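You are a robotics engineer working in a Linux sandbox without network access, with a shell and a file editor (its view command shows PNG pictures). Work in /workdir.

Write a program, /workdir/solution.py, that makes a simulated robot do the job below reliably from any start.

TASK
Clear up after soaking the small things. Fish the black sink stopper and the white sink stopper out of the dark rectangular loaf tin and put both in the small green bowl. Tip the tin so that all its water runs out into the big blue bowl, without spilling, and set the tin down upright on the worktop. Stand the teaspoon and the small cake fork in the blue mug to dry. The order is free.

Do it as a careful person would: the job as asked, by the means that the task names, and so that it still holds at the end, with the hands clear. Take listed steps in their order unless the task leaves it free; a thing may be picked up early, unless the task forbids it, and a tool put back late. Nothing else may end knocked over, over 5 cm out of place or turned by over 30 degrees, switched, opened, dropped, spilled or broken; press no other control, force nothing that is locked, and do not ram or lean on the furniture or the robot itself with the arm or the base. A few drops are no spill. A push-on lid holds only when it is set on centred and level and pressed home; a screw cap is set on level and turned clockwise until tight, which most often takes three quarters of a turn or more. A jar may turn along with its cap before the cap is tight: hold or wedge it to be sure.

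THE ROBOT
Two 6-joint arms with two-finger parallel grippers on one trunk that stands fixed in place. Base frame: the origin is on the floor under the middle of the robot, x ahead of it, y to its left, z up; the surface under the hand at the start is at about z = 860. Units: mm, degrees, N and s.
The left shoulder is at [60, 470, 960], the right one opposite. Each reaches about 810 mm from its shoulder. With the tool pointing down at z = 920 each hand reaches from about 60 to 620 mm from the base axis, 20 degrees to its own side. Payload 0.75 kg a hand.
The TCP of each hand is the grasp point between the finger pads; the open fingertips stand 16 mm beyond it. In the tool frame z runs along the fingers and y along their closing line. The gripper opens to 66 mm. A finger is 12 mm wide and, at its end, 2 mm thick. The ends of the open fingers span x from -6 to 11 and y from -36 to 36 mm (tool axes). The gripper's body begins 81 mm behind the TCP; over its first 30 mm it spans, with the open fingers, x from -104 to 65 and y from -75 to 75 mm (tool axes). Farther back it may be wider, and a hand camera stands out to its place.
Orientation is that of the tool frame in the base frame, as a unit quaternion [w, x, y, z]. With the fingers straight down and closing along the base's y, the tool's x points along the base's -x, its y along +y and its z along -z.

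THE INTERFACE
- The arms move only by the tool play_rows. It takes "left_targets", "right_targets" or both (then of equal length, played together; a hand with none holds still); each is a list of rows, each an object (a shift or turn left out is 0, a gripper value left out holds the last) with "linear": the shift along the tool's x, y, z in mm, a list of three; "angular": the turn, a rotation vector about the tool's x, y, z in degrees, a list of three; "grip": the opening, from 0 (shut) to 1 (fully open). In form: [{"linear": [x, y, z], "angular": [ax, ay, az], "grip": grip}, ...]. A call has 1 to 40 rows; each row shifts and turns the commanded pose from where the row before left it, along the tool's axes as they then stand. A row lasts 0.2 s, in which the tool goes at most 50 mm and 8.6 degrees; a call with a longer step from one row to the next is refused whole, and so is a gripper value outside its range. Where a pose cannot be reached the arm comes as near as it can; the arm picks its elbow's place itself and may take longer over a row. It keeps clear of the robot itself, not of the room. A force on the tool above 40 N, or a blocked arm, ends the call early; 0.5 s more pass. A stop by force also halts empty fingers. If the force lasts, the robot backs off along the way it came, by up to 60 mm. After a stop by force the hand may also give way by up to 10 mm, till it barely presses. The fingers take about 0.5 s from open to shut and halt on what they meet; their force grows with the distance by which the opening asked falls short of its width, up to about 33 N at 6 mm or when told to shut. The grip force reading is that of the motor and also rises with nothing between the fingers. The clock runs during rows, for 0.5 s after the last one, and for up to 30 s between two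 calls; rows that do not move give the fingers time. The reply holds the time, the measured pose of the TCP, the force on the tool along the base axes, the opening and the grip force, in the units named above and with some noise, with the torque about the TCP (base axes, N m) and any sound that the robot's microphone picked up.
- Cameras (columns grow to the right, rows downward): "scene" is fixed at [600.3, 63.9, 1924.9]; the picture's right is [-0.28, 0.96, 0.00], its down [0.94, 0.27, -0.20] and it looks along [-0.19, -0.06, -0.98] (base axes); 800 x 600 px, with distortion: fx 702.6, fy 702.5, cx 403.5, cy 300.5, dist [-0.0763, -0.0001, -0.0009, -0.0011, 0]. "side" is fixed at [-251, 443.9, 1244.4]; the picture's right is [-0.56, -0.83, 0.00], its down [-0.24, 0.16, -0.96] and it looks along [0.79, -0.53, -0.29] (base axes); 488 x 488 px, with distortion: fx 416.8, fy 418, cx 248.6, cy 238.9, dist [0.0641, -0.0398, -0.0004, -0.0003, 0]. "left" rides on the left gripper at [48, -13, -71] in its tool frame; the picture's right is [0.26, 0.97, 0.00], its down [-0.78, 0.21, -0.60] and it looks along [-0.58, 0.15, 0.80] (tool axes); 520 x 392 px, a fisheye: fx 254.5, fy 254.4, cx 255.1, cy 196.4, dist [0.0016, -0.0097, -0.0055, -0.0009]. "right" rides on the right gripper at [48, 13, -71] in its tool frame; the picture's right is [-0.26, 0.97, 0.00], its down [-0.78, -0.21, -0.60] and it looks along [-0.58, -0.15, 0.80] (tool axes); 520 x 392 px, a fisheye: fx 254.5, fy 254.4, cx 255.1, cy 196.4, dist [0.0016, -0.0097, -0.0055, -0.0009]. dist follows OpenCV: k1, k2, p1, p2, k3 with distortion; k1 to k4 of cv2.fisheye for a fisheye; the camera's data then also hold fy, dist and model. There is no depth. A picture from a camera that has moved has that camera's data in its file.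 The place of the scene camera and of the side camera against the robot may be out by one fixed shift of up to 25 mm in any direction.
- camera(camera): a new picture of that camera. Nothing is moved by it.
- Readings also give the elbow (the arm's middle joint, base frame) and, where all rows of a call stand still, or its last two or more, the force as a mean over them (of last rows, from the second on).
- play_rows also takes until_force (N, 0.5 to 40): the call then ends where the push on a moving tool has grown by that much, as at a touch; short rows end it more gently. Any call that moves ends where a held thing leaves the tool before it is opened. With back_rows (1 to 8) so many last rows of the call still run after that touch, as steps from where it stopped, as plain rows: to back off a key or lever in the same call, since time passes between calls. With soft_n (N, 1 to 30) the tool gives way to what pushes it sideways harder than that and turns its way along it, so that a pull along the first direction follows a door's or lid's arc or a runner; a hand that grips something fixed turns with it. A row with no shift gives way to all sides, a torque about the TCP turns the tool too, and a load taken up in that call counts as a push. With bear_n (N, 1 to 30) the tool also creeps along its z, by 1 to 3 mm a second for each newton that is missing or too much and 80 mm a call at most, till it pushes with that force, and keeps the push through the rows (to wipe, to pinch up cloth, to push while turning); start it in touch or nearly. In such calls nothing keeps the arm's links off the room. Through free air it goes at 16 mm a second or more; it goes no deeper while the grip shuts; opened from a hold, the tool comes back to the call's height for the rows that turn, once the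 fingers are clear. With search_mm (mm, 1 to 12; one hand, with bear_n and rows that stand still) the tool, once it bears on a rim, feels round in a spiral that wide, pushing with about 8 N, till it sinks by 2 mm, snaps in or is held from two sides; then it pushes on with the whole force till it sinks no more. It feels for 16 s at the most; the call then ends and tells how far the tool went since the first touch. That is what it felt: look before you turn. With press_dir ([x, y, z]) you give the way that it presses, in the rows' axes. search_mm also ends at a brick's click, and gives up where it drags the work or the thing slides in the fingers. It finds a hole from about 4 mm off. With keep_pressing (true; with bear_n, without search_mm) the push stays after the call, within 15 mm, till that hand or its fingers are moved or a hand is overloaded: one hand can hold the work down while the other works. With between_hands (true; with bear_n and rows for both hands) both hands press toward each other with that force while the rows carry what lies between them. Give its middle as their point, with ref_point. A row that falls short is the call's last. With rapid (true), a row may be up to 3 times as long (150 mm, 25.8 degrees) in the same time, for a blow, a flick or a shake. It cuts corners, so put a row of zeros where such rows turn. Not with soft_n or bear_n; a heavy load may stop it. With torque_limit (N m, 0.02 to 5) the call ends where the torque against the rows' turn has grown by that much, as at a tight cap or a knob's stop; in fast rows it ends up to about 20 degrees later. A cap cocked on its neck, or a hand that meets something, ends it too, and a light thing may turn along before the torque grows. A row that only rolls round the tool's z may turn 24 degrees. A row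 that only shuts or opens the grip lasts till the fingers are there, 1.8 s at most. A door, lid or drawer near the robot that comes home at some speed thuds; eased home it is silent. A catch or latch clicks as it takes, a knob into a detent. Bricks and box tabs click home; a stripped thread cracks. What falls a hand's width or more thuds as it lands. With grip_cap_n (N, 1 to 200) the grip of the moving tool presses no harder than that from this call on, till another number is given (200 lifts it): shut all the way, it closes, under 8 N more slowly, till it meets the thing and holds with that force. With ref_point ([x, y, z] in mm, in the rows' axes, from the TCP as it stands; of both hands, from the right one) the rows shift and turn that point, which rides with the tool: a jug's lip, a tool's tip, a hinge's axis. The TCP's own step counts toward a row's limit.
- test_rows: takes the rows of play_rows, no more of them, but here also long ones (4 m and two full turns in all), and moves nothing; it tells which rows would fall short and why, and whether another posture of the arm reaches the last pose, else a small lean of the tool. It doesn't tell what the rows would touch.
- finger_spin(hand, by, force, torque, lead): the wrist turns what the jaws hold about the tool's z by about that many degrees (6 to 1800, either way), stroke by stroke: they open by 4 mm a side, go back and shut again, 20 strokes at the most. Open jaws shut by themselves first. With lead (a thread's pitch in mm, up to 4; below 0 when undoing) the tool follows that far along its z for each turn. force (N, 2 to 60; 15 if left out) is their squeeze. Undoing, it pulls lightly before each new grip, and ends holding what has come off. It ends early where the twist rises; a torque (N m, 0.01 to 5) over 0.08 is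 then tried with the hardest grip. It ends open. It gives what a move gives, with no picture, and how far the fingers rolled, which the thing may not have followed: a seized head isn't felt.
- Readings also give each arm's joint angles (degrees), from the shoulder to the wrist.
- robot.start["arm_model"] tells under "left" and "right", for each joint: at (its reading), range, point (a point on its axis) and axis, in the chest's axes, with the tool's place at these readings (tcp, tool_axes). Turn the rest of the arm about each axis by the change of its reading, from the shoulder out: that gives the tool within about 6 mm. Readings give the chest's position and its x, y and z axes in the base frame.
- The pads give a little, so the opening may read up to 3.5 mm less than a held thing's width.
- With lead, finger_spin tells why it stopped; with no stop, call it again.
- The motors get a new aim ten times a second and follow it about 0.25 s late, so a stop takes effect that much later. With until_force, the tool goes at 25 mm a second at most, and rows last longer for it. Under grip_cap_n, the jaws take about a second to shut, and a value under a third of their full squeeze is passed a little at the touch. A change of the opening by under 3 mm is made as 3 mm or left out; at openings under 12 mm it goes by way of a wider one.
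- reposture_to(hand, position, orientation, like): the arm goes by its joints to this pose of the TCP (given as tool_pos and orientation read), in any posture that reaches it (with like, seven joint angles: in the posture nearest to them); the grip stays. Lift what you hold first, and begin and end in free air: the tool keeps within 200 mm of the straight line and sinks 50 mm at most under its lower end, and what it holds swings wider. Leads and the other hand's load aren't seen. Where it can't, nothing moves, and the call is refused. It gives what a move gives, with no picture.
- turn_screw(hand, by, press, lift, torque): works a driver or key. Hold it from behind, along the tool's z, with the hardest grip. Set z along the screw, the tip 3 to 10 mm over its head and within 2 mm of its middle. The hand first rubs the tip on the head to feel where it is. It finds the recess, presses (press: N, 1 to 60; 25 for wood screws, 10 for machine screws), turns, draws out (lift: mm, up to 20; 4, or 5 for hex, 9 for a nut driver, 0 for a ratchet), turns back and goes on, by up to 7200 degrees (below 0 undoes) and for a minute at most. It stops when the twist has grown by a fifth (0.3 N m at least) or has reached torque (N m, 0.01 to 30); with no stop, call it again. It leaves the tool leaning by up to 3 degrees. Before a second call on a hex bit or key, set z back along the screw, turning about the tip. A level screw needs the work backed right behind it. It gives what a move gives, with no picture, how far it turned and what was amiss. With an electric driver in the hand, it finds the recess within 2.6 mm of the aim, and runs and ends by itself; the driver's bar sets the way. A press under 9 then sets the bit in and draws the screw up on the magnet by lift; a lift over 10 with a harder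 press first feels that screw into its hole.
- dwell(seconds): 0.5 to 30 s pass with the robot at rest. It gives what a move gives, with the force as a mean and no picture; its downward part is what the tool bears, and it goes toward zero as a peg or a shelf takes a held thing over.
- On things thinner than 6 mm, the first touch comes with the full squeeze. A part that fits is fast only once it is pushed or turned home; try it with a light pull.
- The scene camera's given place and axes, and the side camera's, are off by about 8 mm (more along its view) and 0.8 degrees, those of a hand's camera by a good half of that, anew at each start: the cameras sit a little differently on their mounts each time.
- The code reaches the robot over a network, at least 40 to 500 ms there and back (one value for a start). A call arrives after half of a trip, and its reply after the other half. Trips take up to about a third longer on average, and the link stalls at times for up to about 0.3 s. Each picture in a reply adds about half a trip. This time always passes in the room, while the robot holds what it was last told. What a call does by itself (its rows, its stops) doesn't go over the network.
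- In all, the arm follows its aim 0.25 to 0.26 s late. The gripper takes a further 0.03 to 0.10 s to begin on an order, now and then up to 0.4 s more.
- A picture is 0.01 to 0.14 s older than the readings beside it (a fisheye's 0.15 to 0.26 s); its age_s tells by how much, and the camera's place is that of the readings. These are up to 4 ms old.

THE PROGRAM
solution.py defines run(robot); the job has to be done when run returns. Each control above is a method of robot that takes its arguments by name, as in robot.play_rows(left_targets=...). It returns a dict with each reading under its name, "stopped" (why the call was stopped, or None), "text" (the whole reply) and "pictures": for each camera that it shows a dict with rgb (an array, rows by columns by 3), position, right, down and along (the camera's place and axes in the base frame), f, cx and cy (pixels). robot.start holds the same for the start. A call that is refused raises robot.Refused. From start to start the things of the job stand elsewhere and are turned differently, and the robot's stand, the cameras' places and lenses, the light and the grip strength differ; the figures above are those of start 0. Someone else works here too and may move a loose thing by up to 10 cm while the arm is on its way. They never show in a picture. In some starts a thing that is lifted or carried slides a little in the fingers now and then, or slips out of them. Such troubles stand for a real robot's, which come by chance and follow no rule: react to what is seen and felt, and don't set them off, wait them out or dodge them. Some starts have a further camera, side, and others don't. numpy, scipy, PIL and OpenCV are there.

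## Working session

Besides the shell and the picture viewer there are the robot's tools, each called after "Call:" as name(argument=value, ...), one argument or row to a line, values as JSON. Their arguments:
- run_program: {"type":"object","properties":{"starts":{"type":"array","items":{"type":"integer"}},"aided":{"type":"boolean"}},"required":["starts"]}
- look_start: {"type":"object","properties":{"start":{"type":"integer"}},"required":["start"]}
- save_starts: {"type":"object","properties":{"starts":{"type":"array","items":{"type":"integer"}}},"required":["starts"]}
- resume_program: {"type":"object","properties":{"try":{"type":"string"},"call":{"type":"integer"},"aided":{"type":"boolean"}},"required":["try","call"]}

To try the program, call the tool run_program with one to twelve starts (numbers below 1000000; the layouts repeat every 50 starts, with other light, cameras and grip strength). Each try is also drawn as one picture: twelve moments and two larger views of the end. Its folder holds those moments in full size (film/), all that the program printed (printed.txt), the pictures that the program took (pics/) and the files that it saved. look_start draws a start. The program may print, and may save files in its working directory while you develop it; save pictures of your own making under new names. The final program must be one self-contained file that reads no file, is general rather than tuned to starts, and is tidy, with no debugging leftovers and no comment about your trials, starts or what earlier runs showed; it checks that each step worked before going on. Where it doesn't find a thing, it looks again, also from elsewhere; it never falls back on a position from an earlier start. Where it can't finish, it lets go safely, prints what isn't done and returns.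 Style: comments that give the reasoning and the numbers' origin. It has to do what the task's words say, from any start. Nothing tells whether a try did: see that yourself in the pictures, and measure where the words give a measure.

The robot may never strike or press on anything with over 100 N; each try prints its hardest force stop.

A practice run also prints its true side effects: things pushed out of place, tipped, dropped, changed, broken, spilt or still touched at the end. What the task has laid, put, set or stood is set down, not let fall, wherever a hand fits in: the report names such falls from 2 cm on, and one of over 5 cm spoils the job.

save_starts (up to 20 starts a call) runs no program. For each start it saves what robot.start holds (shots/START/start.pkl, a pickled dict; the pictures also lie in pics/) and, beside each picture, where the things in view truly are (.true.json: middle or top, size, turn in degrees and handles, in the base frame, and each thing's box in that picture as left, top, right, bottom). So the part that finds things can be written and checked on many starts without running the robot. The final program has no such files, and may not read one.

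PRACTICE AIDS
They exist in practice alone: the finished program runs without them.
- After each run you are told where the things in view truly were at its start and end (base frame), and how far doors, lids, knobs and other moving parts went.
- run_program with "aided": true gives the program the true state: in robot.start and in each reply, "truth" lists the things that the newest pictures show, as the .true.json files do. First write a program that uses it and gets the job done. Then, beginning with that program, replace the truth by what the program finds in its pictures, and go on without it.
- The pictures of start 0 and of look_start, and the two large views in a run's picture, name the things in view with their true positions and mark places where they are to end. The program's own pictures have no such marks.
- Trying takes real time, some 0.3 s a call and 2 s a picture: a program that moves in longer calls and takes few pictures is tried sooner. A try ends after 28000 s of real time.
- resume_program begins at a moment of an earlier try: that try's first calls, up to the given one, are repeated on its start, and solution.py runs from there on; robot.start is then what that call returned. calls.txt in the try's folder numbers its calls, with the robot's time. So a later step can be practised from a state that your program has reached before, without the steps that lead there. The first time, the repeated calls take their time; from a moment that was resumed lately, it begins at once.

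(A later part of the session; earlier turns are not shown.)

```bash
cd /workdir; cat src/p01* src/p02* src/p03*
```

```text
"""Clear up after soaking: stoppers into the small bowl, water into the big one, cutlery into the mug.

Every thing is found by its outline. The arms read their poses a centimetre and some degrees off,
so each picture also corrects a model of the arms, and each approach is checked from close by.
Grips and paths are chosen as the cheapest of many, by the arm's strain and the room that is left.
After each chore the scene camera has to see its result; otherwise the chore is tried again.
"""

import contextlib
import copy
import itertools

import cv2
import numpy as np
from scipy.spatial.transform import Rotation

# ---------------------------------------------------------------------------------------------
# Poses: 4 x 4 matrices in mm and degrees. All helpers also take stacks of them.
# ---------------------------------------------------------------------------------------------


def shift(x=0.0, y=0.0, z=0.0):
    v = np.stack(np.broadcast_arrays(x, y, z), -1)
    pose = np.tile(np.eye(4), v.shape[:-1] + (1, 1))
    pose[..., :3, 3] = v
    return pose


def turn(x=0.0, y=0.0, z=0.0):
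    """The rotation with this rotation vector."""
    v = np.stack(np.broadcast_arrays(x, y, z), -1)
    pose = np.tile(np.eye(4), v.shape[:-1] + (1, 1))
    pose[..., :3, :3] = Rotation.from_rotvec(v.reshape(-1, 3), degrees=True).as_matrix().reshape(
        v.shape[:-1] + (3, 3))
    return pose


def inverse(pose):
    return np.linalg.inv(pose)


def origin(pose):
    return pose[..., :3, 3]


def moved_to(pose, point):
    """The same orientation at another place."""
    return shift(*np.moveaxis(point - origin(pose), -1, 0)) @ pose


def apply(pose, points):
    return points @ np.swapaxes(pose[..., :3, :3], -1, -2) + pose[..., None, :3, 3]


def rotation_vector(pose):
    return Rotation.from_matrix(pose[..., :3, :3]).as_rotvec(degrees=True)


def nudged(pose, change):
    """Shifted by change[:3] and turned about its own origin by change[3:], in the outer axes."""
    return moved_to(turn(*change[3:]) @ pose, origin(pose) + change[:3])


def difference(pose, other):
    """The change for which nudged(other, change) is pose."""
    return np.r_[origin(pose) - origin(other), rotation_vector(pose @ inverse(other))]


def length(v):
    return np.linalg.norm(v, axis=-1)


def unit(v):
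    return v / (length(v)[..., None] + 1e-12)


def bearing(v):
    return np.degrees(np.arctan2(v[..., 1], v[..., 0]))


def wrapped(angle):
    return (angle + 180.0) % 360.0 - 180.0


def pointing(heading, lean=0.0, roll=0.0):
    """Tool down, its fingers swung by lean toward heading. At roll 0 the camera looks that way."""
    return turn(z=heading) @ turn(y=180.0 - lean) @ turn(z=roll)


# ---------------------------------------------------------------------------------------------
# The arms' kinematics, in closed form from the figures in robot.start["arm_model"].
# ---------------------------------------------------------------------------------------------

SHOULDER = {"left": np.array([60.0, 470.0, 960.0]), "right": np.array([60.0, -470.0, 960.0])}
MIRROR = {"left": -1.0, "right": 1.0}
UPPER_ARM, FOREARM, HAND = 305.94, 300.0, 200.0
UPPER_ARM_CRANK = 11.31
# The joints' ranges, cut off short of where the elbow (at 11) and the wrist (at 0) are singular.
JOINT_LOW = np.array([-175.0, -104.0, 20.0, -175.0, 8.0, -175.0])
JOINT_HIGH = np.array([175.0, 70.0, 178.0, 175.0, 126.0, 175.0])


def links(side, q):
    """Elbow, wrist and tool pose at these joint angles."""
    q, s = np.moveaxis(q, -1, 0), MIRROR[side]
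    elbow = (shift(*SHOULDER[side]) @ turn(z=s * q[0]) @ turn(y=q[1] + UPPER_ARM_CRANK)
             @ shift(z=UPPER_ARM))
    wrist = elbow @ turn(y=q[2] - 90.0 - UPPER_ARM_CRANK) @ shift(x=FOREARM)
    tool = wrist @ turn(x=s * q[3]) @ turn(y=q[4] + 90.0) @ turn(z=s * q[5]) @ shift(z=HAND)
    return elbow, wrist, tool


def forward(side, q):
    return links(side, q)[2]


def joints_for(side, tool):
    """Joint angles (elbow up) for a tool pose. For one out of reach the elbow is straight."""
    s = MIRROR[side]
    wrist = origin(tool) - HAND * tool[..., :3, 2] - SHOULDER[side]
    span = length(wrist)
    d = np.clip(span, 50.0, UPPER_ARM + FOREARM - 1e-6)
    rise = np.degrees(np.arcsin(wrist[..., 2] / span))
    upper = np.degrees(np.arccos((UPPER_ARM**2 + d**2 - FOREARM**2) / (2 * UPPER_ARM * d)))
    slope = np.degrees(np.arccos((FOREARM**2 + d**2 - UPPER_ARM**2) / (2 * FOREARM * d))) - rise
    pitch = 90.0 - rise - upper - UPPER_ARM_CRANK
    w = turn(y=-slope) @ turn(z=-bearing(wrist)) @ tool
    q = [s * bearing(wrist), pitch, slope + 90.0 - pitch,
         s * np.degrees(np.arctan2(w[..., 1, 2], -w[..., 2, 2])),
         np.degrees(np.arccos(np.clip(w[..., 0, 2], -1, 1))),
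         s * np.degrees(np.arctan2(w[..., 0, 1], -w[..., 0, 0]))]
    return np.stack(q, -1)


# ---------------------------------------------------------------------------------------------
# The things: their sizes as measured, and the edges by which they are recognised.
# ---------------------------------------------------------------------------------------------

WORKTOP = 860.0
TIN_HALF = np.array([125.0, 65.0])  # over the flange
TIN_TOP, TIN_FLOOR = 930.0, 864.0
KNOB_TOP = 890.0
SMALL_BOWL_FLOOR = 871.0
MUG_FLOOR = 867.0
CUTLERY_HALF = 70.0
STOPPERS = ("black stopper", "white stopper")
CUTLERY = ("spoon", "fork")
# Where each thing belongs; of the tin, its water.
HOME = {**dict.fromkeys(STOPPERS, "small bowl"), "tin": "big bowl", **dict.fromkeys(CUTLERY, "mug")}
# Radius and top of the round vessels. The plate is only a landmark and an obstacle.
ROUND = {"big bowl": (124.0, 959.6), "small bowl": (74.0, 927.4), "mug": (38.6, 954.7),
         "plate": (100.2, 879.8)}
VESSELS = ("tin", *ROUND)
# The vessels as obstacles: the shape's offset along their x axis, half sizes and corner radius of
# its rim, its height, and how far the inner wall lies within the rim's outer edge, as a polynomial
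# of the share of the depth (None: solid). The mug's x axis points to its handle.
OBSTACLES = [("tin", 0, TIN_HALF - 17.6, 17.6, TIN_TOP, [12, 8]),
             ("big bowl", 0, 0, 124, 960, [75, 5, 4]),
             ("small bowl", 0, 0, 74, 928, [50, 5, 4]),
             ("mug", 0, 0, 40, 955, None),
             ("mug", 52, [15, 0], 9, 946, None),
             ("plate", 0, 0, 100, 884, None)]
BESIDE_TIN = OBSTACLES[1:]
STANDING_CUTLERY = [("mug", 0, 0, 56, 1000, None)]  # it may lean to any side
MUG_HANDLE = np.array([(55, 0, 940), (63, 0, 933), (67, 0, 920), (66, 0, 905)], float)


def edge(corners, spacing):
    """Points and tangents along a line whose left side, seen from above, is the brighter one."""
    corners = np.asarray(corners, float)
    run = np.r_[0.0, np.cumsum(length(np.diff(corners, axis=0)))]
    at = (np.arange(round(run[-1] / spacing)) + 0.5) * run[-1] / round(run[-1] / spacing)
    points = [np.stack([np.interp(at + d, run, c) for c in corners.T], -1) for d in (-0.5, 0.5)]
    return np.stack([(points[0] + points[1]) / 2, unit(points[1] - points[0])], 1)


def arc(radius, z, first=0.0, last=360.0, centre=(0.0, 0.0)):
    a = np.radians(np.linspace(first, last, 91))
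    return np.c_[centre[0] + radius * np.cos(a), centre[1] + radius * np.sin(a), z + 0 * a]


def tin_flange():
    x, y = TIN_HALF - 17.6  # the corners' radius
    corners = [arc(17.6, 928.5, 90 * k, 90 * k + 90, c)
               for k, c in enumerate([(x, y), (-x, y), (-x, -y), (x, -y)])]
    return np.concatenate(corners + [corners[0][:1]])


def mirrored(profile):
    """The closed outline of a piece of cutlery from (x, half width, z), head toward +x."""
    profile = np.array(profile, float)
    return np.concatenate([profile * [1, -1, 1], profile[::-1], profile[:1] * [1, -1, 1]])


SPOON_PROFILE = [(-70, 2.5, 864), (-66, 5, 865), (-45, 5, 868), (0, 3, 870), (22, 2.6, 869),
                 (26, 7, 868), (33, 12, 868), (46, 14.5, 868), (59, 12, 868), (67, 7, 868),
                 (70, 2, 868)]
FORK_PROFILE = [(-69, 3.5, 863), (-58, 6, 863), (-30, 5.2, 863), (22, 2.6, 863), (23, 10, 863),
                (37, 10, 863), (60, 8.5, 864), (69, 8, 865)]
OUTLINE = {name: edge(arc(radius, top), 5 + radius / 25) for name, (radius, top) in ROUND.items()}
OUTLINE.update({
    "tin": edge(tin_flange(), 8),
    "black stopper": np.r_[edge(arc(23.8, 870)[::-1], 5), edge(arc(7.5, KNOB_TOP - 1), 5)],
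    "white stopper": edge(arc(23.8, 870), 5),
    "spoon": edge(mirrored(SPOON_PROFILE), 4),
    "fork": edge(mirrored(FORK_PROFILE), 4),
})
# The turn after which a thing looks the same again.
PERIOD = {"tin": 180, "spoon": 360, "fork": 360}

# One finger's silhouette as the hand camera sees it: tool x, y beyond the pad, tool z.
FINGER_OUTLINE = np.array([
    (14.97, 16.7, -20), (12.61, 11.43, -8), (10.11, 6.61, 4), (7.87, 0.4, 16.54),
    (-1.87, 0, 15.46), (-6.17, 1.17, 4), (-11.17, 2.54, -10), (-16.69, 4.08, -25),
    (-22.67, 5.69, -42)])
# All that a finger may cover in its camera's picture, in the same terms.
FINGER_COVER = np.array([
    (10, -1, 19), (-4, -1, 18), (-28, 4, -52), (-28, 4, -70), (-20, 45, -70), (22, 45, -62),
    (23, 34, -42), (16, 17, -20), (10, -1, 19)], float)


def both_fingers(outline, opening):
    """The line on either finger, run so that the camera sees the room on its left."""
    line = outline + [0, opening / 2, 0]
    return line[::-1], line * [1, -1, 1]


def hand_balls(opening):
    """The hand as balls (x, y, z, radius) in its tool frame: either finger, and the rest."""
    finger = np.array([(3, 1, 13, 4), (2, 3, 3, 8), (1, 7, -15, 13), (-11, 16, -45, 13),
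                       (11, 16, -45, 13), (-12, 15, -62, 15), (12, 15, -62, 15)], float)
    finger[:, 1] += opening / 2
    # Within the box that the robot's description gives, the body is a cross: the fingers' rail,
    # 44 mm wide, and across it a bracket on one side and the camera on the other.
    rail = [(x, y, z, 9) for x in (-17, 17) for y in np.linspace(-70, 70, 9) for z in (-90, -102)]
    bracket = [(x, y, -96, 16) for x in (-89, -65, -40) for y in (-12, 12)]
    camera, wrist = [(48, -13, -76, 20), (48, 13, -76, 20)], [(0, 0, -150, 55), (0, 0, -200, 50)]
    return finger, finger * [1, -1, 1, 1], np.array(rail + bracket + camera + wrist, float)


# ---------------------------------------------------------------------------------------------
# Pictures
# ---------------------------------------------------------------------------------------------


def sample(image, pixels):
    pixels = pixels.astype(np.float32)
    return cv2.remap(image, pixels[..., 0], pixels[..., 1], cv2.INTER_LINEAR)


def edge_directions(image, faint):
    """The gradient as a unit vector, fading out below the slope `faint`: blind to brightness."""
    slope = np.dstack([cv2.Sobel(image, -1, 1, 0), cv2.Sobel(image, -1, 0, 1)]) / 8
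    return slope / np.sqrt((slope**2).sum(-1, keepdims=True) + faint**2)


class Picture:
    """One picture with its lens; `clear` marks the pixels that show the room."""

    def __init__(self, data):
        self.rgb = data["rgb"].astype(np.float32)
        axes = np.array([data["right"], data["down"], data["along"]]).T
        self.given = shift(*data["position"])
        self.given[:3, :3] = Rotation.from_matrix(axes).as_matrix()
        self.focal = np.array([data["f"], data.get("fy", data["f"])])
        self.centre = np.array([data["cx"], data["cy"]])
        self.dist = np.array(data.get("dist", [0.0] * 5))
        self.fisheye = data.get("model") == "fisheye"
        # Whiteness parts white rims from blue and green walls. Its root evens out the grain.
        white = (self.rgb.mean(-1) + self.rgb.min(-1)) / 2
        self.tone = cv2.GaussianBlur(np.sqrt(255 * white), (0, 0), 0.8)
        self.clear = np.zeros(white.shape, np.float32)
        self.clear[3:-3, 3:-3] = 1
        if self.fisheye:  # the lens's image circle ends just beyond one focal length
            rows, columns = np.indices(white.shape)
            self.clear *= np.hypot(columns - self.centre[0], rows - self.centre[1]) < self.focal[0]

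    def project(self, camera, points):
        x, y, z = np.moveaxis(apply(inverse(camera), points), -1, 0)
        k = self.dist
        if self.fisheye:
            r = np.hypot(x, y) + 1e-9
            t = np.minimum(np.arctan2(r, z), 1.45)
            gain = t * np.polyval([*k[3::-1], 1], t * t) / r
            return np.stack([x * gain, y * gain], -1) * self.focal + self.centre
        x, y = x / np.maximum(z, 1), y / np.maximum(z, 1)
        r2 = np.minimum(x * x + y * y, 2.0)
        gain = np.polyval([k[4], k[1], k[0], 1], r2)
        return np.stack([x * gain + 2 * k[2] * x * y + k[3] * (r2 + 2 * x * x),
                         y * gain + k[2] * (r2 + 2 * y * y) + 2 * k[3] * x * y],
                        -1) * self.focal + self.centre

    def hide(self, pixels, filled=True):
        """Take 4 pixels on either side of this polygon's edge as covered, and what is within it."""
        polygon = [np.round(pixels).astype(np.int32)]
        cv2.polylines(self.clear, polygon, True, 0, 8)
        if filled:
            cv2.fillPoly(self.clear, polygon, 0)

    def hide_balls(self, camera, balls):
        """Take the hull of these balls (x, y, z, radius) as covered."""
        around = np.r_[np.eye(3), -np.eye(3), unit(np.array(list(itertools.product([-1, 1], repeat=3))))]
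        points = (balls[:, None, :3] + balls[:, None, 3:] * around).reshape(-1, 3)
        self.hide(cv2.convexHull(self.project(camera, points).astype(np.float32)))

    def shows(self, pixels):
        return sample(self.clear, pixels[None])[0] > 0.99

    def edges(self, pixels, toward_bright, reach):
        """Offset and strength (0 to 1) of the best rising edge within `reach` of each pixel."""
        at = np.arange(-reach - 1.5, reach + 1.6, 0.5)
        tones = sample(self.tone, pixels[:, None] + toward_bright[:, None] * at[:, None])
        slope, at = (tones[:, 4:] - tones[:, :-4]) / 2, at[2:-2]
        peak = (slope[:, 1:-1] >= slope[:, :-2]) & (slope[:, 1:-1] > slope[:, 2:])
        best = np.argmax(slope[:, 1:-1] * peak * np.exp(-0.5 * (at[1:-1] / reach)**2), 1)
        i = np.arange(len(best))
        before, top, after = slope[i, best], slope[i, best + 1], slope[i, best + 2]
        offset = at[best + 1] + 0.25 * (before - after) / np.minimum(before - 2 * top + after, -1e-6)
        valid = peak[i, best] & self.shows(pixels)
        # Grain makes slopes of about 1 tone a pixel; from 4 on an edge counts in full.
        return np.where(valid, offset, 0), valid * np.clip((top - 0.8) / 3.2, 0, 1)

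    def search(self, camera, name, low, high, pull=0.0):
        """The best matches (score, x, y, yaw) of a thing's outline between these corners.

        The picture is laid flat on the outline's plane. The score is the mean agreement of
        the edge directions, 1 at the most; what is covered counts against it from a third on.
        Each mm away from the middle costs `pull`, which decides where an outline could slide.
        """
        cell = 2.0
        points, tangents = OUTLINE[name][:, 0], OUTLINE[name][:, 1]
        level = np.median(points[:, 2])
        half = int(length(points[:, :2]).max() / cell) + 4
        xs, ys = (np.arange(a - half * cell, b + half * cell, cell) for a, b in zip(low, high))
        pixels = self.project(camera, np.stack(np.broadcast_arrays(xs, ys[:, None], level), -1))
        clear = (sample(self.clear, pixels) > 0.99).astype(np.float32)
        flat = cv2.GaussianBlur(sample(self.tone, pixels), (0, 0), 0.8)
        field = edge_directions(flat, 2.0) * clear[..., None]
        eye, middle = origin(camera), np.add(low, high) / 2
        best = np.full((2, len(ys) - 2 * half, len(xs) - 2 * half), -1.0)
        for yaw in np.arange(0, PERIOD.get(name, 1), 4.0):
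            # Points above the plane are drawn where the camera sees them on it.
            spots = apply(turn(z=yaw), points)[:, :2]
            spots += (middle - eye[:2]) * (points[:, 2:] - level) / (eye[2] - level)
            column, row = np.clip(np.round(spots / cell).astype(int) + half, 0, 2 * half).T
            stencil = np.zeros((2 * half + 1, 2 * half + 1, 3), np.float32)
            normals = apply(turn(z=yaw + 90), tangents) + [0, 0, 1]
            np.add.at(stencil, (row, column), normals / len(points))
            match = cv2.matchTemplate(field, np.ascontiguousarray(stencil[..., :2]), cv2.TM_CCORR)
            share = cv2.matchTemplate(clear, np.ascontiguousarray(stencil[..., 2]), cv2.TM_CCORR)
            score = match / np.maximum(share, 0.67)
            best = np.where(score > best[0], [score, np.full_like(score, yaw)], best)
        xs, ys = np.meshgrid(xs[half:-half], ys[half:-half])
        score = best[0] - pull * np.hypot(xs - middle[0], ys - middle[1])
        peaks = (score == cv2.dilate(score, np.ones((15, 15)))) & (score > 0.5)
        found = np.stack([score, xs, ys, best[1]], -1)[peaks]
        return found[np.argsort(-found[:, 0])][:8]
```

```bash
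cd /workdir; cat src/p04* src/p05*
```

```text
# ---------------------------------------------------------------------------------------------
# What is known of the room. The cameras and the arms are each off by a centimetre and some
# degrees, so their errors are estimated along with the things' places, in one Kalman filter
# that is fed with the edges of the things, whose sizes and heights are known.
# ---------------------------------------------------------------------------------------------


class Estimate:
    """Mean and covariance of named groups of unknowns."""

    def __init__(self):
        self.slots, self.mean, self.cov = {}, np.zeros(0), np.zeros((0, 0))

    def __getitem__(self, name):
        return self.mean[self.slots[name]]

    def __contains__(self, name):
        return name in self.slots

    def fade(self, name, keep, spread):
        """Keep this share of a group's value and let it wander by `spread`."""
        i = self.slots[name]
        self.mean[i] *= keep
        self.cov[i] *= keep
        self.cov[:, i] *= keep
        self.cov[i, i] += np.square(spread)

    def put(self, name, value, spread):
        """Set a group anew, unrelated to all the others."""
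        if name not in self:
            self.slots[name] = len(self.mean) + np.arange(len(value))
            self.mean, self.cov = np.pad(self.mean, (0, len(value))), np.pad(self.cov, (0, len(value)))
        self.fade(name, 0, spread)
        self.mean[self.slots[name]] = value

    def at(self, mean):
        other = copy.copy(self)
        other.mean = mean
        return other

    def fitted(self, picture, draw, names, rough=True, faint=1.5):
        """The estimate after matching edges, and for each edge point whether it was found.

        draw(estimate) gives the pixels of the edge points and of a step along each edge. It
        depends on the groups in `names`. The unknowns u count standard deviations.
        """
        root = np.linalg.cholesky(self.cov)

        def outline(u):
            pixels, ahead = draw(self.at(self.mean + root @ u))
            return pixels, unit(ahead - pixels)[:, ::-1] * [1, -1]

        def slopes(u):
            mean = self.mean + root @ u
            used = np.concatenate([self.slots[name] for name in names])
            here = draw(self.at(mean))[0]
            steps = [draw(self.at(mean + step))[0] - here for step in 0.01 * np.eye(len(mean))[used]]
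            return np.stack(steps, -1) / 0.01 @ root[used]

        u = np.zeros(len(self.mean))
        if rough:
            # Edges are only caught from a few pixels off. So first try a grid, 3 pixels fine and
            # 3 deviations wide, along the three ways in which the drawing is most likely off.
            (pixels, normals), slope = outline(u), slopes(u)
            across = np.einsum("pi,piu->pu", normals, slope)
            _, spreads, ways = np.linalg.svd(across / np.sqrt(len(pixels)), full_matrices=False)
            steps = [np.linspace(-3, 3, 2 * min(int(s) + 1, 14) + 1) for s in spreads[:3]]
            grid = np.array(list(itertools.product(*steps)))
            tried = pixels + np.einsum("piw,gw->gpi", slope @ ways[:3].T, grid)
            field = edge_directions(cv2.GaussianBlur(picture.tone, (0, 0), 1.5), faint)
            agreement = (sample(field * picture.clear[..., None], tried) * normals).sum(-1)
            u = grid[np.argmax(agreement.clip(0).mean(-1) - 0.004 * (grid**2).sum(1))] @ ways[:3]

        slope = slopes(u)
        for reach in (6, 4, 3, 2):
            pixels, normals = outline(u)
            offsets, strengths = picture.edges(pixels, normals, reach)
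            across = np.einsum("pi,piu->pu", normals, slope)
            seen = offsets + across @ u
            for _ in range(4):
                # Cauchy weights drop stray edges. An edge point counts as good to 1 pixel, though
                # it scatters less, since its neighbours share its bias.
                misses = seen - across @ u
                weights = strengths / (1 + (3 * misses / reach)**2)
                information = np.eye(len(u)) + across.T @ (weights[:, None] * across)
                u = np.linalg.solve(information, across.T @ (weights * seen))
        result = copy.deepcopy(self)
        result.mean = self.mean + root @ u
        result.cov = root @ np.linalg.solve(information, root.T)
        return result, (np.abs(misses) < 1.5) & (strengths > 0.15)


LEAST_VIEW = 0.3  # the share of an outline that has to be in view to tell anything


def placed(place):
    return shift(place[0], place[1]) @ turn(z=place[2])


class World:
    # What the joint offsets leave unexplained of a hand's pose (mm, degrees): flex and play.
    FLEX = np.array([1.5, 1.5, 1.5, 0.35, 0.35, 0.35])

    def __init__(self, start):
        self.known = Estimate()
        self.mount, self.last_joints = {}, {}
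        self.lying = set()  # the things that stand or lie where they were last seen
        # The spreads are those that the robot's description gives for its cameras and joints.
        self.known.put("scene", np.zeros(6), [16, 16, 18, 0.8, 0.8, 0.8])
        for side in SHOULDER:
            self.mount[side] = inverse(read_pose(start, side)) @ Picture(start["pictures"][side]).given
            self.last_joints[side] = joints_for(side, read_pose(start, side))
            self.known.put((side, "mount"), np.zeros(6), [5, 3, 5, 0.4, 0.4, 0.4])
            self.known.put((side, "joints"), np.zeros(6), [1.3, 1.3, 1.3, 4, 4, 4])
            self.known.put((side, "foot"), np.zeros(3), [2.5, 2.5, 2.5])
            self.known.put((side, "flex"), np.zeros(6), self.FLEX)

    def __getitem__(self, name):
        """A thing's pose on the worktop, at z = 0."""
        return placed(self.known[name])

    def true_tool(self, side, q, known=None):
        known = known or self.known
        tool = nudged(forward(side, q + known[side, "joints"]), known[side, "flex"])
        return shift(*known[side, "foot"]) @ tool

    def read_joints(self, side, tool):
        """The joint readings at which the tool truly has this pose."""
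        tool = nudged(shift(*-self.known[side, "foot"]) @ tool, -self.known[side, "flex"])
        return joints_for(side, tool) - self.known[side, "joints"]

    def arm_moved(self, side, q):
        """Flex that was seen in one posture says little of a posture 40 degrees away."""
        keep = np.exp(-length(q - self.last_joints[side]) / 40 - 0.02)
        self.known.fade((side, "flex"), keep, self.FLEX * np.sqrt(1 - keep**2))
        self.last_joints[side] = q

    def lens(self, side, known=None):
        """The hand camera's pose in its tool frame."""
        return nudged(self.mount[side], (known or self.known)[side, "mount"])

    def camera(self, name, picture, known=None):
        known = known or self.known
        if name not in SHOULDER:
            return nudged(picture.given, known[name])
        q = joints_for(name, picture.given @ inverse(self.mount[name]))
        return self.true_tool(name, q, known) @ self.lens(name, known)

    def fit_mount(self, side, picture, opening):
        """Learn how the camera sits on the hand from the fingers' silhouettes."""
        edges = np.concatenate([edge(line, 3) for line in both_fingers(FINGER_OUTLINE, opening)])

        def draw(known):
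            return picture.project(self.lens(side, known), np.cumsum(edges, 1).swapaxes(0, 1))

        # Against the wall the silhouette is far stronger than the edges within the fingers.
        known, found = self.known.fitted(picture, draw, [(side, "mount")], faint=15.0)
        if found.mean() > 0.6:
            self.known = known
        return found.mean()

    def in_view(self, camera, picture, name):
        """Which points of a thing's outline the picture should show."""
        eye, points = self.camera(camera, picture), apply(self[name], OUTLINE[name][:, 0])
        # From flatter than 17 degrees a rim can't be told from the wall below it.
        return picture.shows(picture.project(eye, points)) & (unit(origin(eye) - points)[:, 2] > 0.3)

    def fit_things(self, camera, picture, names, rough=True):
        """Learn from these things' edges in a picture. Tell for each what share of them was found.

        A thing that has been moved or is covered matches in few points. It is left out. If that
        goes for most of what is in view, the match as a whole is false and nothing is learnt.
        """
        edges, shares = {}, {}
        for name in sorted(names):
            good = self.in_view(camera, picture, name)
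            if good.mean() > LEAST_VIEW:
                edges[name] = np.cumsum(OUTLINE[name][good], 1).swapaxes(0, 1)

        def draw(trial):
            points = [apply(placed(trial[name]), edges[name]) for name in edges]
            return picture.project(self.camera(camera, picture, trial), np.concatenate(points, 1))

        own = [camera] if camera not in SHOULDER else [
            (camera, group) for group in ("mount", "joints", "foot", "flex")]
        in_view = sum(points.shape[1] for points in edges.values())
        while sum(points.shape[1] for points in edges.values()) > in_view / 2:
            result, found = self.known.fitted(picture, draw, own + list(edges), rough)
            parts = np.split(found, np.cumsum([e.shape[1] for e in edges.values()])[:-1])
            shares.update(zip(edges, map(np.mean, parts)))
            good = {name: edges[name] for name in edges if shares[name] > 0.5}
            if len(good) == len(edges):
                self.known = result
                return shares
            edges = good
        return {name: min(share, 0.5) for name, share in shares.items()}

    def note(self, name, place):
        """Take a thing's place from a search. If that is as expected, what was known is kept."""
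        place = np.array(place)
        self.lying.add(name)
        if name in self.known:
            off, period = place - self.known[name], PERIOD.get(name)
            off[2] = (off[2] + period / 2) % period - period / 2 if period else 0
            if length(off[:2]) < 5 and abs(off[2]) < 5:
                self.known.fade(name, 1, [2, 2, 1 if name in PERIOD else 0])
                return
            place[2] = self.known[name][2] + off[2]
        self.known.put(name, place, [100, 100, 10 if name in PERIOD else 0.01])

    def fit_mug_handle(self, camera, picture):
        """Turn the mug to where a narrow blue streak stands out from it."""
        turns = np.arange(0, 360, 5.0)
        points = apply(self["mug"] @ turn(z=turns), MUG_HANDLE)
        rgb = sample(picture.rgb, picture.project(self.camera(camera, picture), points))
        blue = ((rgb[..., 2] - rgb[..., 0]) / (rgb.sum(-1) + 30)).mean(-1)
        streak = blue - (np.roll(blue, 4) + np.roll(blue, -4)) / 2
        if streak.max() > 0.15:  # the handle makes 0.3, the mug's own wall under 0.1
            self.known.mean[self.known.slots["mug"][2]] += turns[np.argmax(streak)]

    def gaps(self, points, shapes=OBSTACLES):
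        """How far each point is from the nearest vessel's wall, inside or outside of it."""
        gap = np.full(points.shape[:-1], 1000.0)
        for name, offset, half, radius, top, narrowing in shapes:
            if name not in self.lying:
                continue
            local = apply(inverse(self[name] @ shift(offset)), points)
            beyond = np.abs(local[..., :2]) - half
            out = length(beyond.clip(0)) + beyond.max(-1).clip(None, 0) - radius
            above = local[..., 2] - top
            if narrowing is None:
                here = np.hypot(out.clip(0), above.clip(0)) + np.maximum(out, above).clip(None, 0)
            else:
                within = -out - np.polyval(narrowing, above.clip(None, 0) / (WORKTOP - top))
                here = np.hypot(np.where(out < 0, within.clip(0), out), above.clip(0))
                here = np.where((out < 0) & (above < 0), within, here)
            gap = np.minimum(gap, here)
        return gap


def read_pose(reply, side):
    pose = shift(*reply[side + "_tool_pos"])
    pose[:3, :3] = Rotation.from_quat(np.roll(reply[side + "_orientation"], -1)).as_matrix()
    return pose


# ---------------------------------------------------------------------------------------------
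# Moving an arm. Poses are true poses in the room; the World turns them into the arm's own terms.
# ---------------------------------------------------------------------------------------------

FULL_OPENING, EMPTY_OPENING = 66.0, 1.0
CLEAR_HEIGHT = 1010.0  # above the vessels and above cutlery that stands in the mug
EASY_SPAN = 560.0  # from shoulder to wrist, with the elbow still bent by 45 degrees
TOO_COSTLY = 100.0


class Setback(Exception):
    """A step did not work out; it may be tried again."""


class Stopped(Setback):
    """The arm was stopped by force."""


class Moved(Setback):
    """A thing is no longer where it was seen."""


class Lost(Setback):
    """No camera finds a thing."""


class Plan:
    """The cheapest of some options. `further` adds to an option's cost and is slow to reckon."""

    def __init__(self, options, costs, further=lambda option: 0.0):
        self.cost, self.option = TOO_COSTLY, None
        for i in np.argsort(costs):
            if costs[i] >= self.cost:
                break
            cost = costs[i] + further(options[i])
            if cost < self.cost:
                self.cost, self.option = cost, options[i]

    def best(self, what):
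        if self.option is None:
            raise Setback(f"there is no way to {what}")
        return self.option


def between(first, last, shares):
    change = difference(last, first)
    return np.array([nudged(first, change * share) for share in shares])


def shortage(margin, least, ample):
    """A cost: 0 for an ample margin, rising to 1 at the least one, and TOO_COSTLY below that."""
    return np.clip((ample - margin) / (ample - least), 0, None)**2 + TOO_COSTLY * (margin < least)


def choices(**values):
    """All combinations of these values, as one array for each."""
    return [a.ravel() for a in np.meshgrid(*values.values(), indexing="ij")]


def carried(pose, balls):
    return np.c_[apply(pose, balls[:, :3]), balls[:, 3]]


class Arm:
    def __init__(self, robot, world, side):
        self.robot, self.world, self.side = robot, world, side
        self.read(robot.start)
        self.command = self.q  # the joint angles that the next row starts from
        self.trim = np.zeros(6)  # what is added to them to make up for sag and friction
        self.load = np.zeros((0, 4))  # what is held, as balls in the tool frame
        self.taken_at = None  # the tool's pose at which that was taken
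        self.mishaps = []  # joint angles at which something went wrong

    def read(self, reply):
        self.q = joints_for(self.side, read_pose(reply, self.side))
        self.opening = reply[self.side + "_grip_width"]
        self.world.arm_moved(self.side, self.q)

    @property
    def tool(self):
        return self.world.true_tool(self.side, self.q)

    def play(self, joints, opening=None, rest=0):
        """Run through these joint angles, one set a row, and then rest for some rows."""
        joints = [self.command, *joints]
        joints += joints[-1:] * rest
        poses = forward(self.side, np.array(joints))
        rows = [{"linear": origin(step).tolist(), "angular": rotation_vector(step).tolist()}
                for step in inverse(poses[:-1]) @ poses[1:]]
        if opening is not None:
            rows[0]["grip"] = opening / FULL_OPENING
        for first in range(0, len(rows), 40):
            part = rows[first:first + 40]
            reply = self.robot.play_rows(**{self.side + "_targets": part})
            self.read(reply)
            self.command = joints[first + len(part)]
            if reply["stopped"]:  # the next row then starts from the measured pose
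                self.command, self.trim = self.q, np.zeros(6)
            if len(self.load) and self.opening < EMPTY_OPENING:
                self.load = self.load[:0]
                raise Setback(f"it has slipped out of the {self.side} hand")
            if reply["stopped"]:
                self.mishaps.append(self.q)
                raise Stopped(f"the {self.side} arm {reply['stopped']}")
            lag = difference(read_pose(reply, self.side), poses[first + len(part)])
            if length(lag[:3]) > 60 or length(lag[3:]) > 12:  # twice the sag under the full tin
                raise Setback(f"the {self.side} arm doesn't follow")

    def follow(self, joints, speed, spin, **options):
        """Run along finely spaced joint angles at up to speed mm/s and spin degrees/s."""
        joints = np.r_[[self.command], np.clip(joints + self.trim, JOINT_LOW, JOINT_HIGH)]
        poses = forward(self.side, joints)
        steps = inverse(poses[:-1]) @ poses[1:]
        spans = np.maximum(length(origin(steps)) / speed, length(rotation_vector(steps)) / spin)
        times = np.r_[0, np.cumsum(spans + 1e-6)]
        # Rows last 0.2 s. The first and last three are shorter, for a soft start and stop.
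        count = int(np.ceil(times[-1] / 0.2)) + 3
        pace = np.minimum(np.minimum(np.arange(count), np.arange(count)[::-1]) + 0.7, 3.7)
        moments = np.cumsum(pace) / pace.sum() * times[-1]
        self.play(np.stack([np.interp(moments, times, q) for q in joints.T], -1), **options)

    def lowest(self, poses):
        """The height of the lowest point of hand and load."""
        balls = np.concatenate([*hand_balls(self.opening), self.load])
        return (apply(poses, balls[:, :3])[..., 2] - balls[:, 3]).min(-1)

    def swing(self, pose, speed=200.0, spin=38.0, **options):
        """Go to a pose by turning each joint evenly, but without dipping down on the way."""
        self.trim = np.zeros(6)
        joints = np.linspace(self.command, self.world.read_joints(self.side, pose), 40)
        poses = self.world.true_tool(self.side, joints)
        lowest = self.lowest(poses)
        lift = (min(CLEAR_HEIGHT + 15, lowest[0], lowest[-1]) - lowest).clip(0)
        self.follow(self.world.read_joints(self.side, shift(z=lift) @ poses), speed, spin, **options)

    def glide(self, poses, speed=100.0, spin=25.0, **options):
        """Go in straight lines through one pose or several."""
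        poses = [self.world.true_tool(self.side, self.command - self.trim), *np.reshape(poses, (-1, 4, 4))]
        path = [between(a, b, np.linspace(0, 1, 13)) for a, b in zip(poses, poses[1:])]
        joints = self.world.read_joints(self.side, np.concatenate(path))
        if np.abs(np.diff(joints, axis=0)).max() > 45:
            raise Setback(f"the {self.side} arm can't go that way")
        self.follow(joints, speed, spin, **options)

    def retrim(self):
        """Aim beyond by as much as each joint now trails. That stays alike while it goes one way."""
        self.trim = np.clip(self.command - self.q, -6, 6)

    def above(self, pose, height):
        """A pose this much higher, and up to 80 mm nearer where the elbow would be nearly straight."""
        pose = shift(z=height) @ pose
        wrist = origin(pose) - HAND * pose[:3, 2] - SHOULDER[self.side]
        excess = length(wrist[:2]) - np.sqrt(max(EASY_SPAN**2 - wrist[2]**2, 0))
        return shift(*-np.clip(excess, 0, 80) * unit(wrist[:2])) @ pose

    def rise(self):
        """Go up till hand and load are above everything."""
        for _ in range(3):
            tool = self.tool
            missing = CLEAR_HEIGHT - self.lowest(tool)
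            if missing <= 0:
                return
            self.retrim()
            # On turning upward the joints trail the other way, which costs some 20 mm.
            self.glide([shift(z=max(missing - 30, 0)) @ tool, self.above(tool, missing + 30)])

    def touch_down(self, pose):
        """From just above, lower the fingertips onto the surface that they should meet at `pose`."""
        for depth in (4, 7, 10, 13):
            self.glide(shift(z=-depth) @ pose, speed=30)
            if origin(self.tool)[2] - origin(pose)[2] + depth > 3:
                break
        # Fingers that press would scrape as they shut. Friction keeps the arm down without it.
        self.play([self.q])
        self.trim = np.zeros(6)

    def lower(self, pose):
        """Lower the load till it stands, at `pose` or, if it has slid in the fingers, before that."""
        with contextlib.suppress(Stopped):
            for height in (95, 55, 35, 20, 7, -6):
                if height < origin(self.tool)[2] - origin(pose)[2]:
                    self.retrim()
                    self.glide(shift(z=height) @ pose, speed=25 + height / 2)
                    # In free air a sinking hand trails by 8 mm at the most.
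                    if np.diff(origin(forward(self.side, np.array([self.command, self.q])))[:, 2]) > 12:
                        return

    def grip(self, opening):
        self.play([], opening=opening, rest=2)

    def strain(self, poses):
        """What these poses cost: much near the end of a joint's range, or with a straight elbow.

        There the joints' friction alone reads as a force near the 40 N that stop the arm. Postures
        near a mishap cost more too, so that the next attempt is a different one.
        """
        q = self.world.read_joints(self.side, poses)
        return (shortage(np.minimum(q - JOINT_LOW, JOINT_HIGH - q).min(-1), 3, 25)
                + 3 * shortage(q[..., 2], 28, 68)
                + sum(2 * np.exp(-(length(q - mishap) / 12)**2) for mishap in self.mishaps))

    def crowding(self, poses, opening, shapes=OBSTACLES):
        """What these poses cost for bringing the hand near the vessels or the worktop."""
        *fingers, body = hand_balls(opening)
        fingers = np.concatenate(fingers)
        near = self.world.gaps(apply(poses, fingers[:, :3]), shapes) - fingers[:, 3]
        centres = apply(poses, body[:, :3])
        # Low clutter that isn't looked for stands up to 20 mm above the worktop.
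        far = np.minimum(self.world.gaps(centres, shapes), centres[..., 2] - WORKTOP - 20) - body[:, 3]
        return 2 * shortage(near.min(-1), 0, 12) + 4 * shortage(far.min(-1), 0, 28)

    def parts(self):
        """The arm's links, hand and load as groups of balls in the room."""
        elbow, wrist, _ = links(self.side, self.q + self.world.known[self.side, "joints"])
        joints = np.c_[[SHOULDER[self.side], origin(elbow), origin(wrist)], [70, 60, 55]]
        return [joints[:2], joints[1:], *(carried(self.tool, balls) for balls in hand_balls(self.opening))]
```

```bash
cd /workdir; cat src/p06* src/p07*
```

```text
# ---------------------------------------------------------------------------------------------
# Finding things, and bringing a hand to them
# ---------------------------------------------------------------------------------------------

REACHED = ((250.0, -620.0), (780.0, 620.0))  # the corners of the worktop that the hands can reach
# An outline scores about 0.95 on its own thing, and less where it lies before the bright floor.
# Elsewhere a small outline seldom scores over 0.8, or a large one over 0.6.
GOOD_MATCH = {**dict.fromkeys(OUTLINE, 0.8), "tin": 0.7, "small bowl": 0.62, "big bowl": 0.6, "plate": 0.6}
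SURE_MATCH = 0.9  # asked of a thing that should no longer be lying about
DOUBT = 0.08  # taken off at a spot that has led to a setback, so that a false match drops out
# Hand poses that together show the worktop, each with its wrist bent another way: the arm's heading
# and the hand's beyond that, both toward the robot's middle, and the hand's lean.
OUTLOOKS = ((35, -5, 20), (10, 50, 15), (62, -55, 15), (55, 5, 25), (25, 0, -10), (0, -10, 20))


class Lookout:
    def __init__(self, robot):
        self.robot = robot
        self.world = World(robot.start)
        self.arms = {side: Arm(robot, self.world, side) for side in SHOULDER}
        self.scene = None  # the scene camera's last picture
        self.done = set()  # the things that have been brought where they belong
        self.faults = []  # what has gone wrong for good
        self.doubted = {name: [] for name in OUTLINE}  # for each thing, the spots of its setbacks

    def check_mount(self, arm):
        """Hold the fingers up before the bright wall, to see where the camera sits on the hand."""
        for heading, lean in ((10, 65), (25, 75), (-10, 55), (0, 85)):
            arm.swing(shift(*SHOULDER[arm.side]) @ turn(z=heading) @ shift(320, 0, 250)
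                      @ pointing(0, lean), rest=1, opening=FULL_OPENING)
            picture = Picture(self.robot.camera(camera=arm.side)["pictures"][arm.side])
            if self.world.fit_mount(arm.side, picture, arm.opening) > 0.9:
                return

    def outlooks(self, arm):
        """Bring the hand to each of the outlooks in turn."""
        for heading, gaze, lean in OUTLOOKS:
            arm.swing(shift(*SHOULDER[arm.side]) @ turn(z=heading * MIRROR[arm.side]) @ shift(340, 0, 170)
                      @ pointing(gaze * MIRROR[arm.side], lean), rest=1)
            yield

    def calibrate(self):
        """Learn the arms' errors from afar, where many things are in view and none can be mistaken."""
        for arm in self.arms.values():
            self.check_mount(arm)
            self.park(arm)
        self.survey()
        for side, arm in self.arms.items():
            good_views = 0
            for _ in self.outlooks(arm):
                shares = self.world.fit_things(side, self.picture(side), self.world.lying)
                good_views += sum(share > 0.7 for share in shares.values()) >= 2
                if good_views == 3:
                    break
            self.park(arm)

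    def park(self, arm):
        """Out to the arm's own side, in front of the worktop and out of the scene camera's way."""
        heading = -25 * MIRROR[arm.side]
        pose = shift(*SHOULDER[arm.side]) @ turn(z=heading) @ shift(210, 0, 190) @ pointing(0)
        if length(origin(pose) - origin(arm.tool)) > 50:
            arm.rise()
            arm.swing(pose, opening=None if len(arm.load) else FULL_OPENING)

    def picture(self, camera):
        """A new picture, with the robot and what it holds marked as covered."""
        picture = Picture(self.robot.camera(camera=camera)["pictures"][camera])
        eye = self.world.camera(camera, picture)
        for side, arm in self.arms.items():
            if side == camera:
                for line in both_fingers(FINGER_COVER, arm.opening):
                    picture.hide(picture.project(self.world.lens(side), edge(line, 6)[:, 0]))
            elif camera == "scene":
                self.scene = picture
                for balls in arm.parts():
                    picture.hide_balls(eye, balls)
            if len(arm.load) and camera in (side, "scene"):
                picture.hide_balls(eye, carried(arm.tool, arm.load))
        return picture

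    def survey(self, camera="scene", names=tuple(OUTLINE)):
        """Search a picture all over for these things, and tell which of them it shows."""
        world, picture = self.world, self.picture(camera)
        if camera in SHOULDER:
            world.fit_things(camera, picture, world.lying - set(names))
        seen = set()
        # The vessels come first: they set the picture's scale right for the small things.
        for groups in ([[name] for name in VESSELS], [STOPPERS, CUTLERY]):
            eye, found = world.camera(camera, picture), {}
            for group in groups:
                found.update(self.tell_apart(picture, eye, [name for name in group if name in names]))
            for name, place in found.items():
                world.note(name, place)
            world.fit_things(camera, picture, found, rough=False)
            seen.update(found)
            # A bright rim looks much like a handle. The tin's is 8 mm wide, within its outline.
            for name in world.lying & set(VESSELS):
                rim = apply(world[name], OUTLINE[name][:, 0] * [*(1 - 4 / TIN_HALF * (name == "tin")), 1])
                picture.hide(picture.project(world.camera(camera, picture), rim), filled=False)
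        if "mug" in seen:
            world.fit_mug_handle(camera, picture)
        return seen

    def tell_apart(self, picture, eye, names):
        """The places of things that look alike: the best matches that don't share one spot."""
        options = []
        for name in names:
            # At a fixed score a thing may also be out of sight.
            options.append([(SURE_MATCH if name in self.done - {"tin"} else GOOD_MATCH[name], name, None)])
            for match in picture.search(eye, name, *REACHED):
                if self.plausible(name, match[1:3]):
                    doubted = any(length(match[1:3] - spot) < 25 for spot in self.doubted[name])
                    options[-1].append((match[0] - DOUBT * doubted, name, match[1:]))

        def score(pick):
            spots = [place[:2] for _, _, place in pick if place is not None]
            apart = all(length(a - b) > 20 for a, b in itertools.combinations(spots, 2))
            return apart * sum(option[0] for option in pick)

        best = max(itertools.product(*options), key=score)
        return {name: place for _, name, place in best if place is not None}

    def plausible(self, name, spot):
        """Loose things don't lie on a vessel's rim, nor are they sought where they belong."""
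        if name in VESSELS:
            return True
        home = HOME[name]
        if home in self.world.lying and length(spot - origin(self.world[home])[:2]) < ROUND[home][0]:
            return False
        return self.world.gaps(np.r_[spot, KNOB_TOP][None])[0] > 5

    def find(self, *names):
        """See where everything is. What the scene camera misses of these, the hands look for."""
        missing = set(names) - self.survey()
        for side, arm in self.arms.items():
            for _ in self.outlooks(arm) if missing else ():
                missing -= self.survey(side, missing)
                if not missing:
                    break
            self.park(arm)
        if missing:
            raise Lost(f"no camera finds the {' and the '.join(sorted(missing))}")

    def in_tin(self, name):
        """Whether a thing that hasn't been put away was last seen in the tin, or never seen."""
        if name in self.done or name not in self.world.known or "tin" not in self.world.known:
            return name not in self.done
        return all(np.abs(origin(inverse(self.world["tin"]) @ self.world[name])[:2]) < TIN_HALF)

    def inside(self, vessel):
        """The tones that the scene camera last saw through a round vessel's mouth."""
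        radius, top = ROUND[vessel]
        spots = np.stack(choices(x=np.linspace(-0.9, 0.9, 41), y=np.linspace(-0.9, 0.9, 41)), -1)
        spots = spots[length(spots) < 0.9] * radius
        points = apply(self.world[vessel], np.c_[spots, np.full(len(spots), top)])
        return sample(self.scene.tone, self.scene.project(self.world.camera("scene", self.scene), points[None]))[0]

    def match_near(self, camera, picture, name):
        """The place that suits a thing's outline best within 40 mm of where it was, if any does."""
        world, spot = self.world, self.world.known[name][:2]
        matches = picture.search(world.camera(camera, picture), name, spot - 40, spot + 40, pull=0.002)
        for twins in (STOPPERS, CUTLERY):  # they look alike, so the other one's spot doesn't count
            for twin in world.lying & set(twins) - {name} if name in twins else ():
                matches = matches[length(matches[:, 1:3] - world.known[twin][:2]) > 20]
        return matches[0, 1:] if len(matches) and matches[0, 0] > 0.7 else None

    def look(self, arm, name):
        """See to a thing's place, by the hand's camera or the scene's. Tell how far it is off."""
        world, missed = self.world, False
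        for camera in (arm.side, "scene"):
            picture = self.picture(camera)
            world.fit_things(camera, picture, world.lying - {name})
            if world.in_view(camera, picture, name).mean() <= LEAST_VIEW:
                continue
            known, match = copy.deepcopy(world.known), self.match_near(camera, picture, name)
            # From the scene camera the hand half covers the thing, and a search is easily misled.
            # The edges that are left can still bear out the place.
            trusted = match is not None and camera != "scene"
            world.note(name, match if trusted else known[name])
            share = world.fit_things(camera, picture, [name], rough=False).get(name, 0)
            if share > (0.35 if trusted else 0.5):
                off = world.known[name] - known[name]
                return length(off[:2]) + abs(off[2])
            world.known, missed = known, missed or share < 0.25 or match is not None
        if missed:
            raise Moved(f"the {name} isn't where it was")
        return 0.0

    def viewpoint(self, arm, name, grasp):
        """A pose like `grasp`, well above the vessels, from which the camera sees all of a thing."""
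        thing = apply(self.world[name], OUTLINE[name][:, 0])
        ahead, aside, back, tip = choices(ahead=np.arange(-90, 91, 30), aside=[-40, 0, 40],
                                          back=[140, 180, 220], tip=[-30, -15, 0, 15, 30])
        poses = moved_to(grasp, thing.mean(0)) @ turn(y=tip) @ shift(ahead, aside, -back)
        x, y, z = np.moveaxis(apply(inverse(poses @ self.world.lens(arm.side)), thing), -1, 0)
        # The camera's view is clear from 42 to 12 degrees above its axis, and between the fingers.
        up, sideways = np.degrees(np.arctan2(-y, z)), np.degrees(np.arctan2(np.abs(x), z))
        hidden = (up > 40) | (sideways > 40) | ((up < 14) & (sideways > 14)) | (up < -20)
        cost = (arm.strain(poses) + 6 * hidden.mean(-1) + (tip / 60)**2
                + (length(origin(poses) - origin(grasp) - [0, 0, 150]) / 150)**2
                + TOO_COSTLY * (arm.lowest(poses) < CLEAR_HEIGHT))
        return Plan(poses, cost).best(f"look at the {name}")

    def size_up(self, name, plan):
        """Choose an arm and a grip, and look from close by that the thing is where the plan has it."""
        arm = min(self.arms.values(), key=lambda arm: plan(arm).cost)
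        for _ in range(3):
            grip = plan(arm).best(f"take the {name}")
            arm.swing(self.viewpoint(arm, name, self.world[name] @ grip), rest=1, opening=FULL_OPENING)
            if self.look(arm, name) < 15:
                return arm, grip
        raise Moved(f"the {name} doesn't stay in place")

    def close_in(self, arm, name, poses, opening=None):
        """Go through these poses, given in a thing's frame, and see at each that it has stayed."""
        for pose in poses:
            for _ in range(3):
                arm.glide(self.world[name] @ pose, speed=70, rest=1, opening=opening)
                off = self.look(arm, name)
                arm.retrim()
                if off > 25:
                    raise Moved(f"the {name} has moved")
                if off < 8:
                    break

    def take_hold(self, arm, name, widths, balls):
        """Shut the fingers on a thing, and make sure by their opening that it is between them."""
        opening = arm.opening
        arm.grip(0)
        if not widths[0] <= arm.opening <= widths[1]:
            arm.mishaps.append(arm.q)
            arm.grip(opening)
            raise Setback(f"the fingers didn't get hold of the {name}")
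        arm.load = carried(inverse(arm.tool) @ self.world[name], balls)
        arm.taken_at = arm.tool
        self.world.lying.discard(name)

    def bring(self, arm, vessel, plan, heights):
        """Lower what is held into a vessel in these steps. If that is moved, find it anew."""
        arm.rise()
        for _ in range(3):
            release = plan().best(f"reach into the {vessel}")
            arm.swing(arm.above(self.world[vessel] @ release, heights[0]), rest=1)
            try:
                if self.look(arm, vessel) < 15:
                    self.close_in(arm, vessel, shift(z=heights[1:]) @ release)
                    return
            except Moved:
                self.park(arm)
                self.find(vessel)
        raise Moved(f"the {vessel} doesn't stay in place")

    def let_go(self, arm, opening):
        arm.load = arm.load[:0]
        arm.grip(opening)

    def put_back(self, arm, at_once):
        """Set what is held down where it was taken, or at once, on what lies below it."""
        if at_once:
            arm.lower(shift(z=WORKTOP - arm.lowest(arm.tool)) @ arm.tool)
        else:
            arm.rise()  # gently enough for a tin with water in it
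            arm.swing(arm.above(arm.taken_at, CLEAR_HEIGHT - WORKTOP), speed=80, spin=20)
            arm.lower(arm.taken_at)
        self.let_go(arm, arm.opening + 30)

    def withdraw(self):
        """Put down what the hands still hold and take them away, starting anew after a stop."""
        for arm in self.arms.values():
            for attempt in range(5):
                try:
                    if len(arm.load):
                        self.put_back(arm, at_once=attempt >= 3)
                    self.park(arm)
                    break
                except (Setback, self.robot.Refused) as setback:
                    print(f"While withdrawing: {setback}")


def outline_balls(name, radius):
    return np.c_[OUTLINE[name][:, 0], np.full(len(OUTLINE[name]), radius)]


# ---------------------------------------------------------------------------------------------
# The stoppers
# ---------------------------------------------------------------------------------------------

KNOB_OPENING = 40.0  # 12 mm to spare on either side of a knob
KNOB_RELEASE = 26.0
KNOB_WIDTHS = (9.0, 19.0)


def plan_stopper_release(arm, name, grip):
    """The tool's pose, in the small bowl's frame, that sets a held stopper down."""
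    bowl = arm.world["small bowl"]
    # The two lie side by side, 22 mm off the middle, where the floor has risen by some 5 mm.
    spot = shift(0, 22 if name == STOPPERS[0] else -22, SMALL_BOWL_FLOOR + 6 - TIN_FLOOR)
    # Tipping it lends the arm more reach. The edge of its disc then comes down first.
    facing, tip = choices(facing=np.arange(0, 360, 15.0), tip=[0, 10, 20])
    poses = (turn(z=bearing(origin(bowl) - SHOULDER["left"])) @ spot @ shift(z=TIN_FLOOR + 0.4 * tip)
             @ turn(y=-tip) @ turn(z=facing) @ shift(z=-TIN_FLOOR) @ grip)
    tools = bowl @ poses
    twist = arm.world.read_joints(arm.side, tools)[:, 5]
    return Plan(poses, arm.strain(tools) + arm.strain(shift(z=100) @ tools)
                + arm.crowding(tools, KNOB_RELEASE) + (twist / 150)**2 + (tip / 12)**2)


def plan_stopper(arm, name):
    """The grip, in the stopper's frame, that takes it by its knob."""
    stopper = arm.world[name]
    lean, swerve = choices(lean=np.arange(0, 31, 5.0), swerve=np.arange(-90, 91, 15.0))
    heading = bearing(origin(stopper) - SHOULDER[arm.side]) + swerve
    # The fingertips lie 3 mm off the tool's axis. They stay 4 mm above the disc.
    grips = shift(z=KNOB_TOP - 10) @ pointing(heading, lean) @ shift(-3, 0, -10)
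    tools = stopper @ grips
    cost = (arm.strain(tools) + arm.strain(shift(z=120) @ tools) + arm.crowding(tools, KNOB_OPENING)
            + (lean / 40)**2 + (swerve / 150)**2)
    return Plan(grips, cost, lambda grip: plan_stopper_release(arm, name, grip).cost)


def move_stopper(lookout, name):
    arm, grip = lookout.size_up(name, lambda arm: plan_stopper(arm, name))
    lookout.close_in(arm, name, shift(z=[90, 45, 14, 0]) @ grip, KNOB_OPENING)
    lookout.take_hold(arm, name, KNOB_WIDTHS, outline_balls(name, 5))
    lookout.bring(arm, "small bowl", lambda: plan_stopper_release(arm, name, grip), [150, 70, 15, 0])
    lookout.let_go(arm, KNOB_RELEASE)
```

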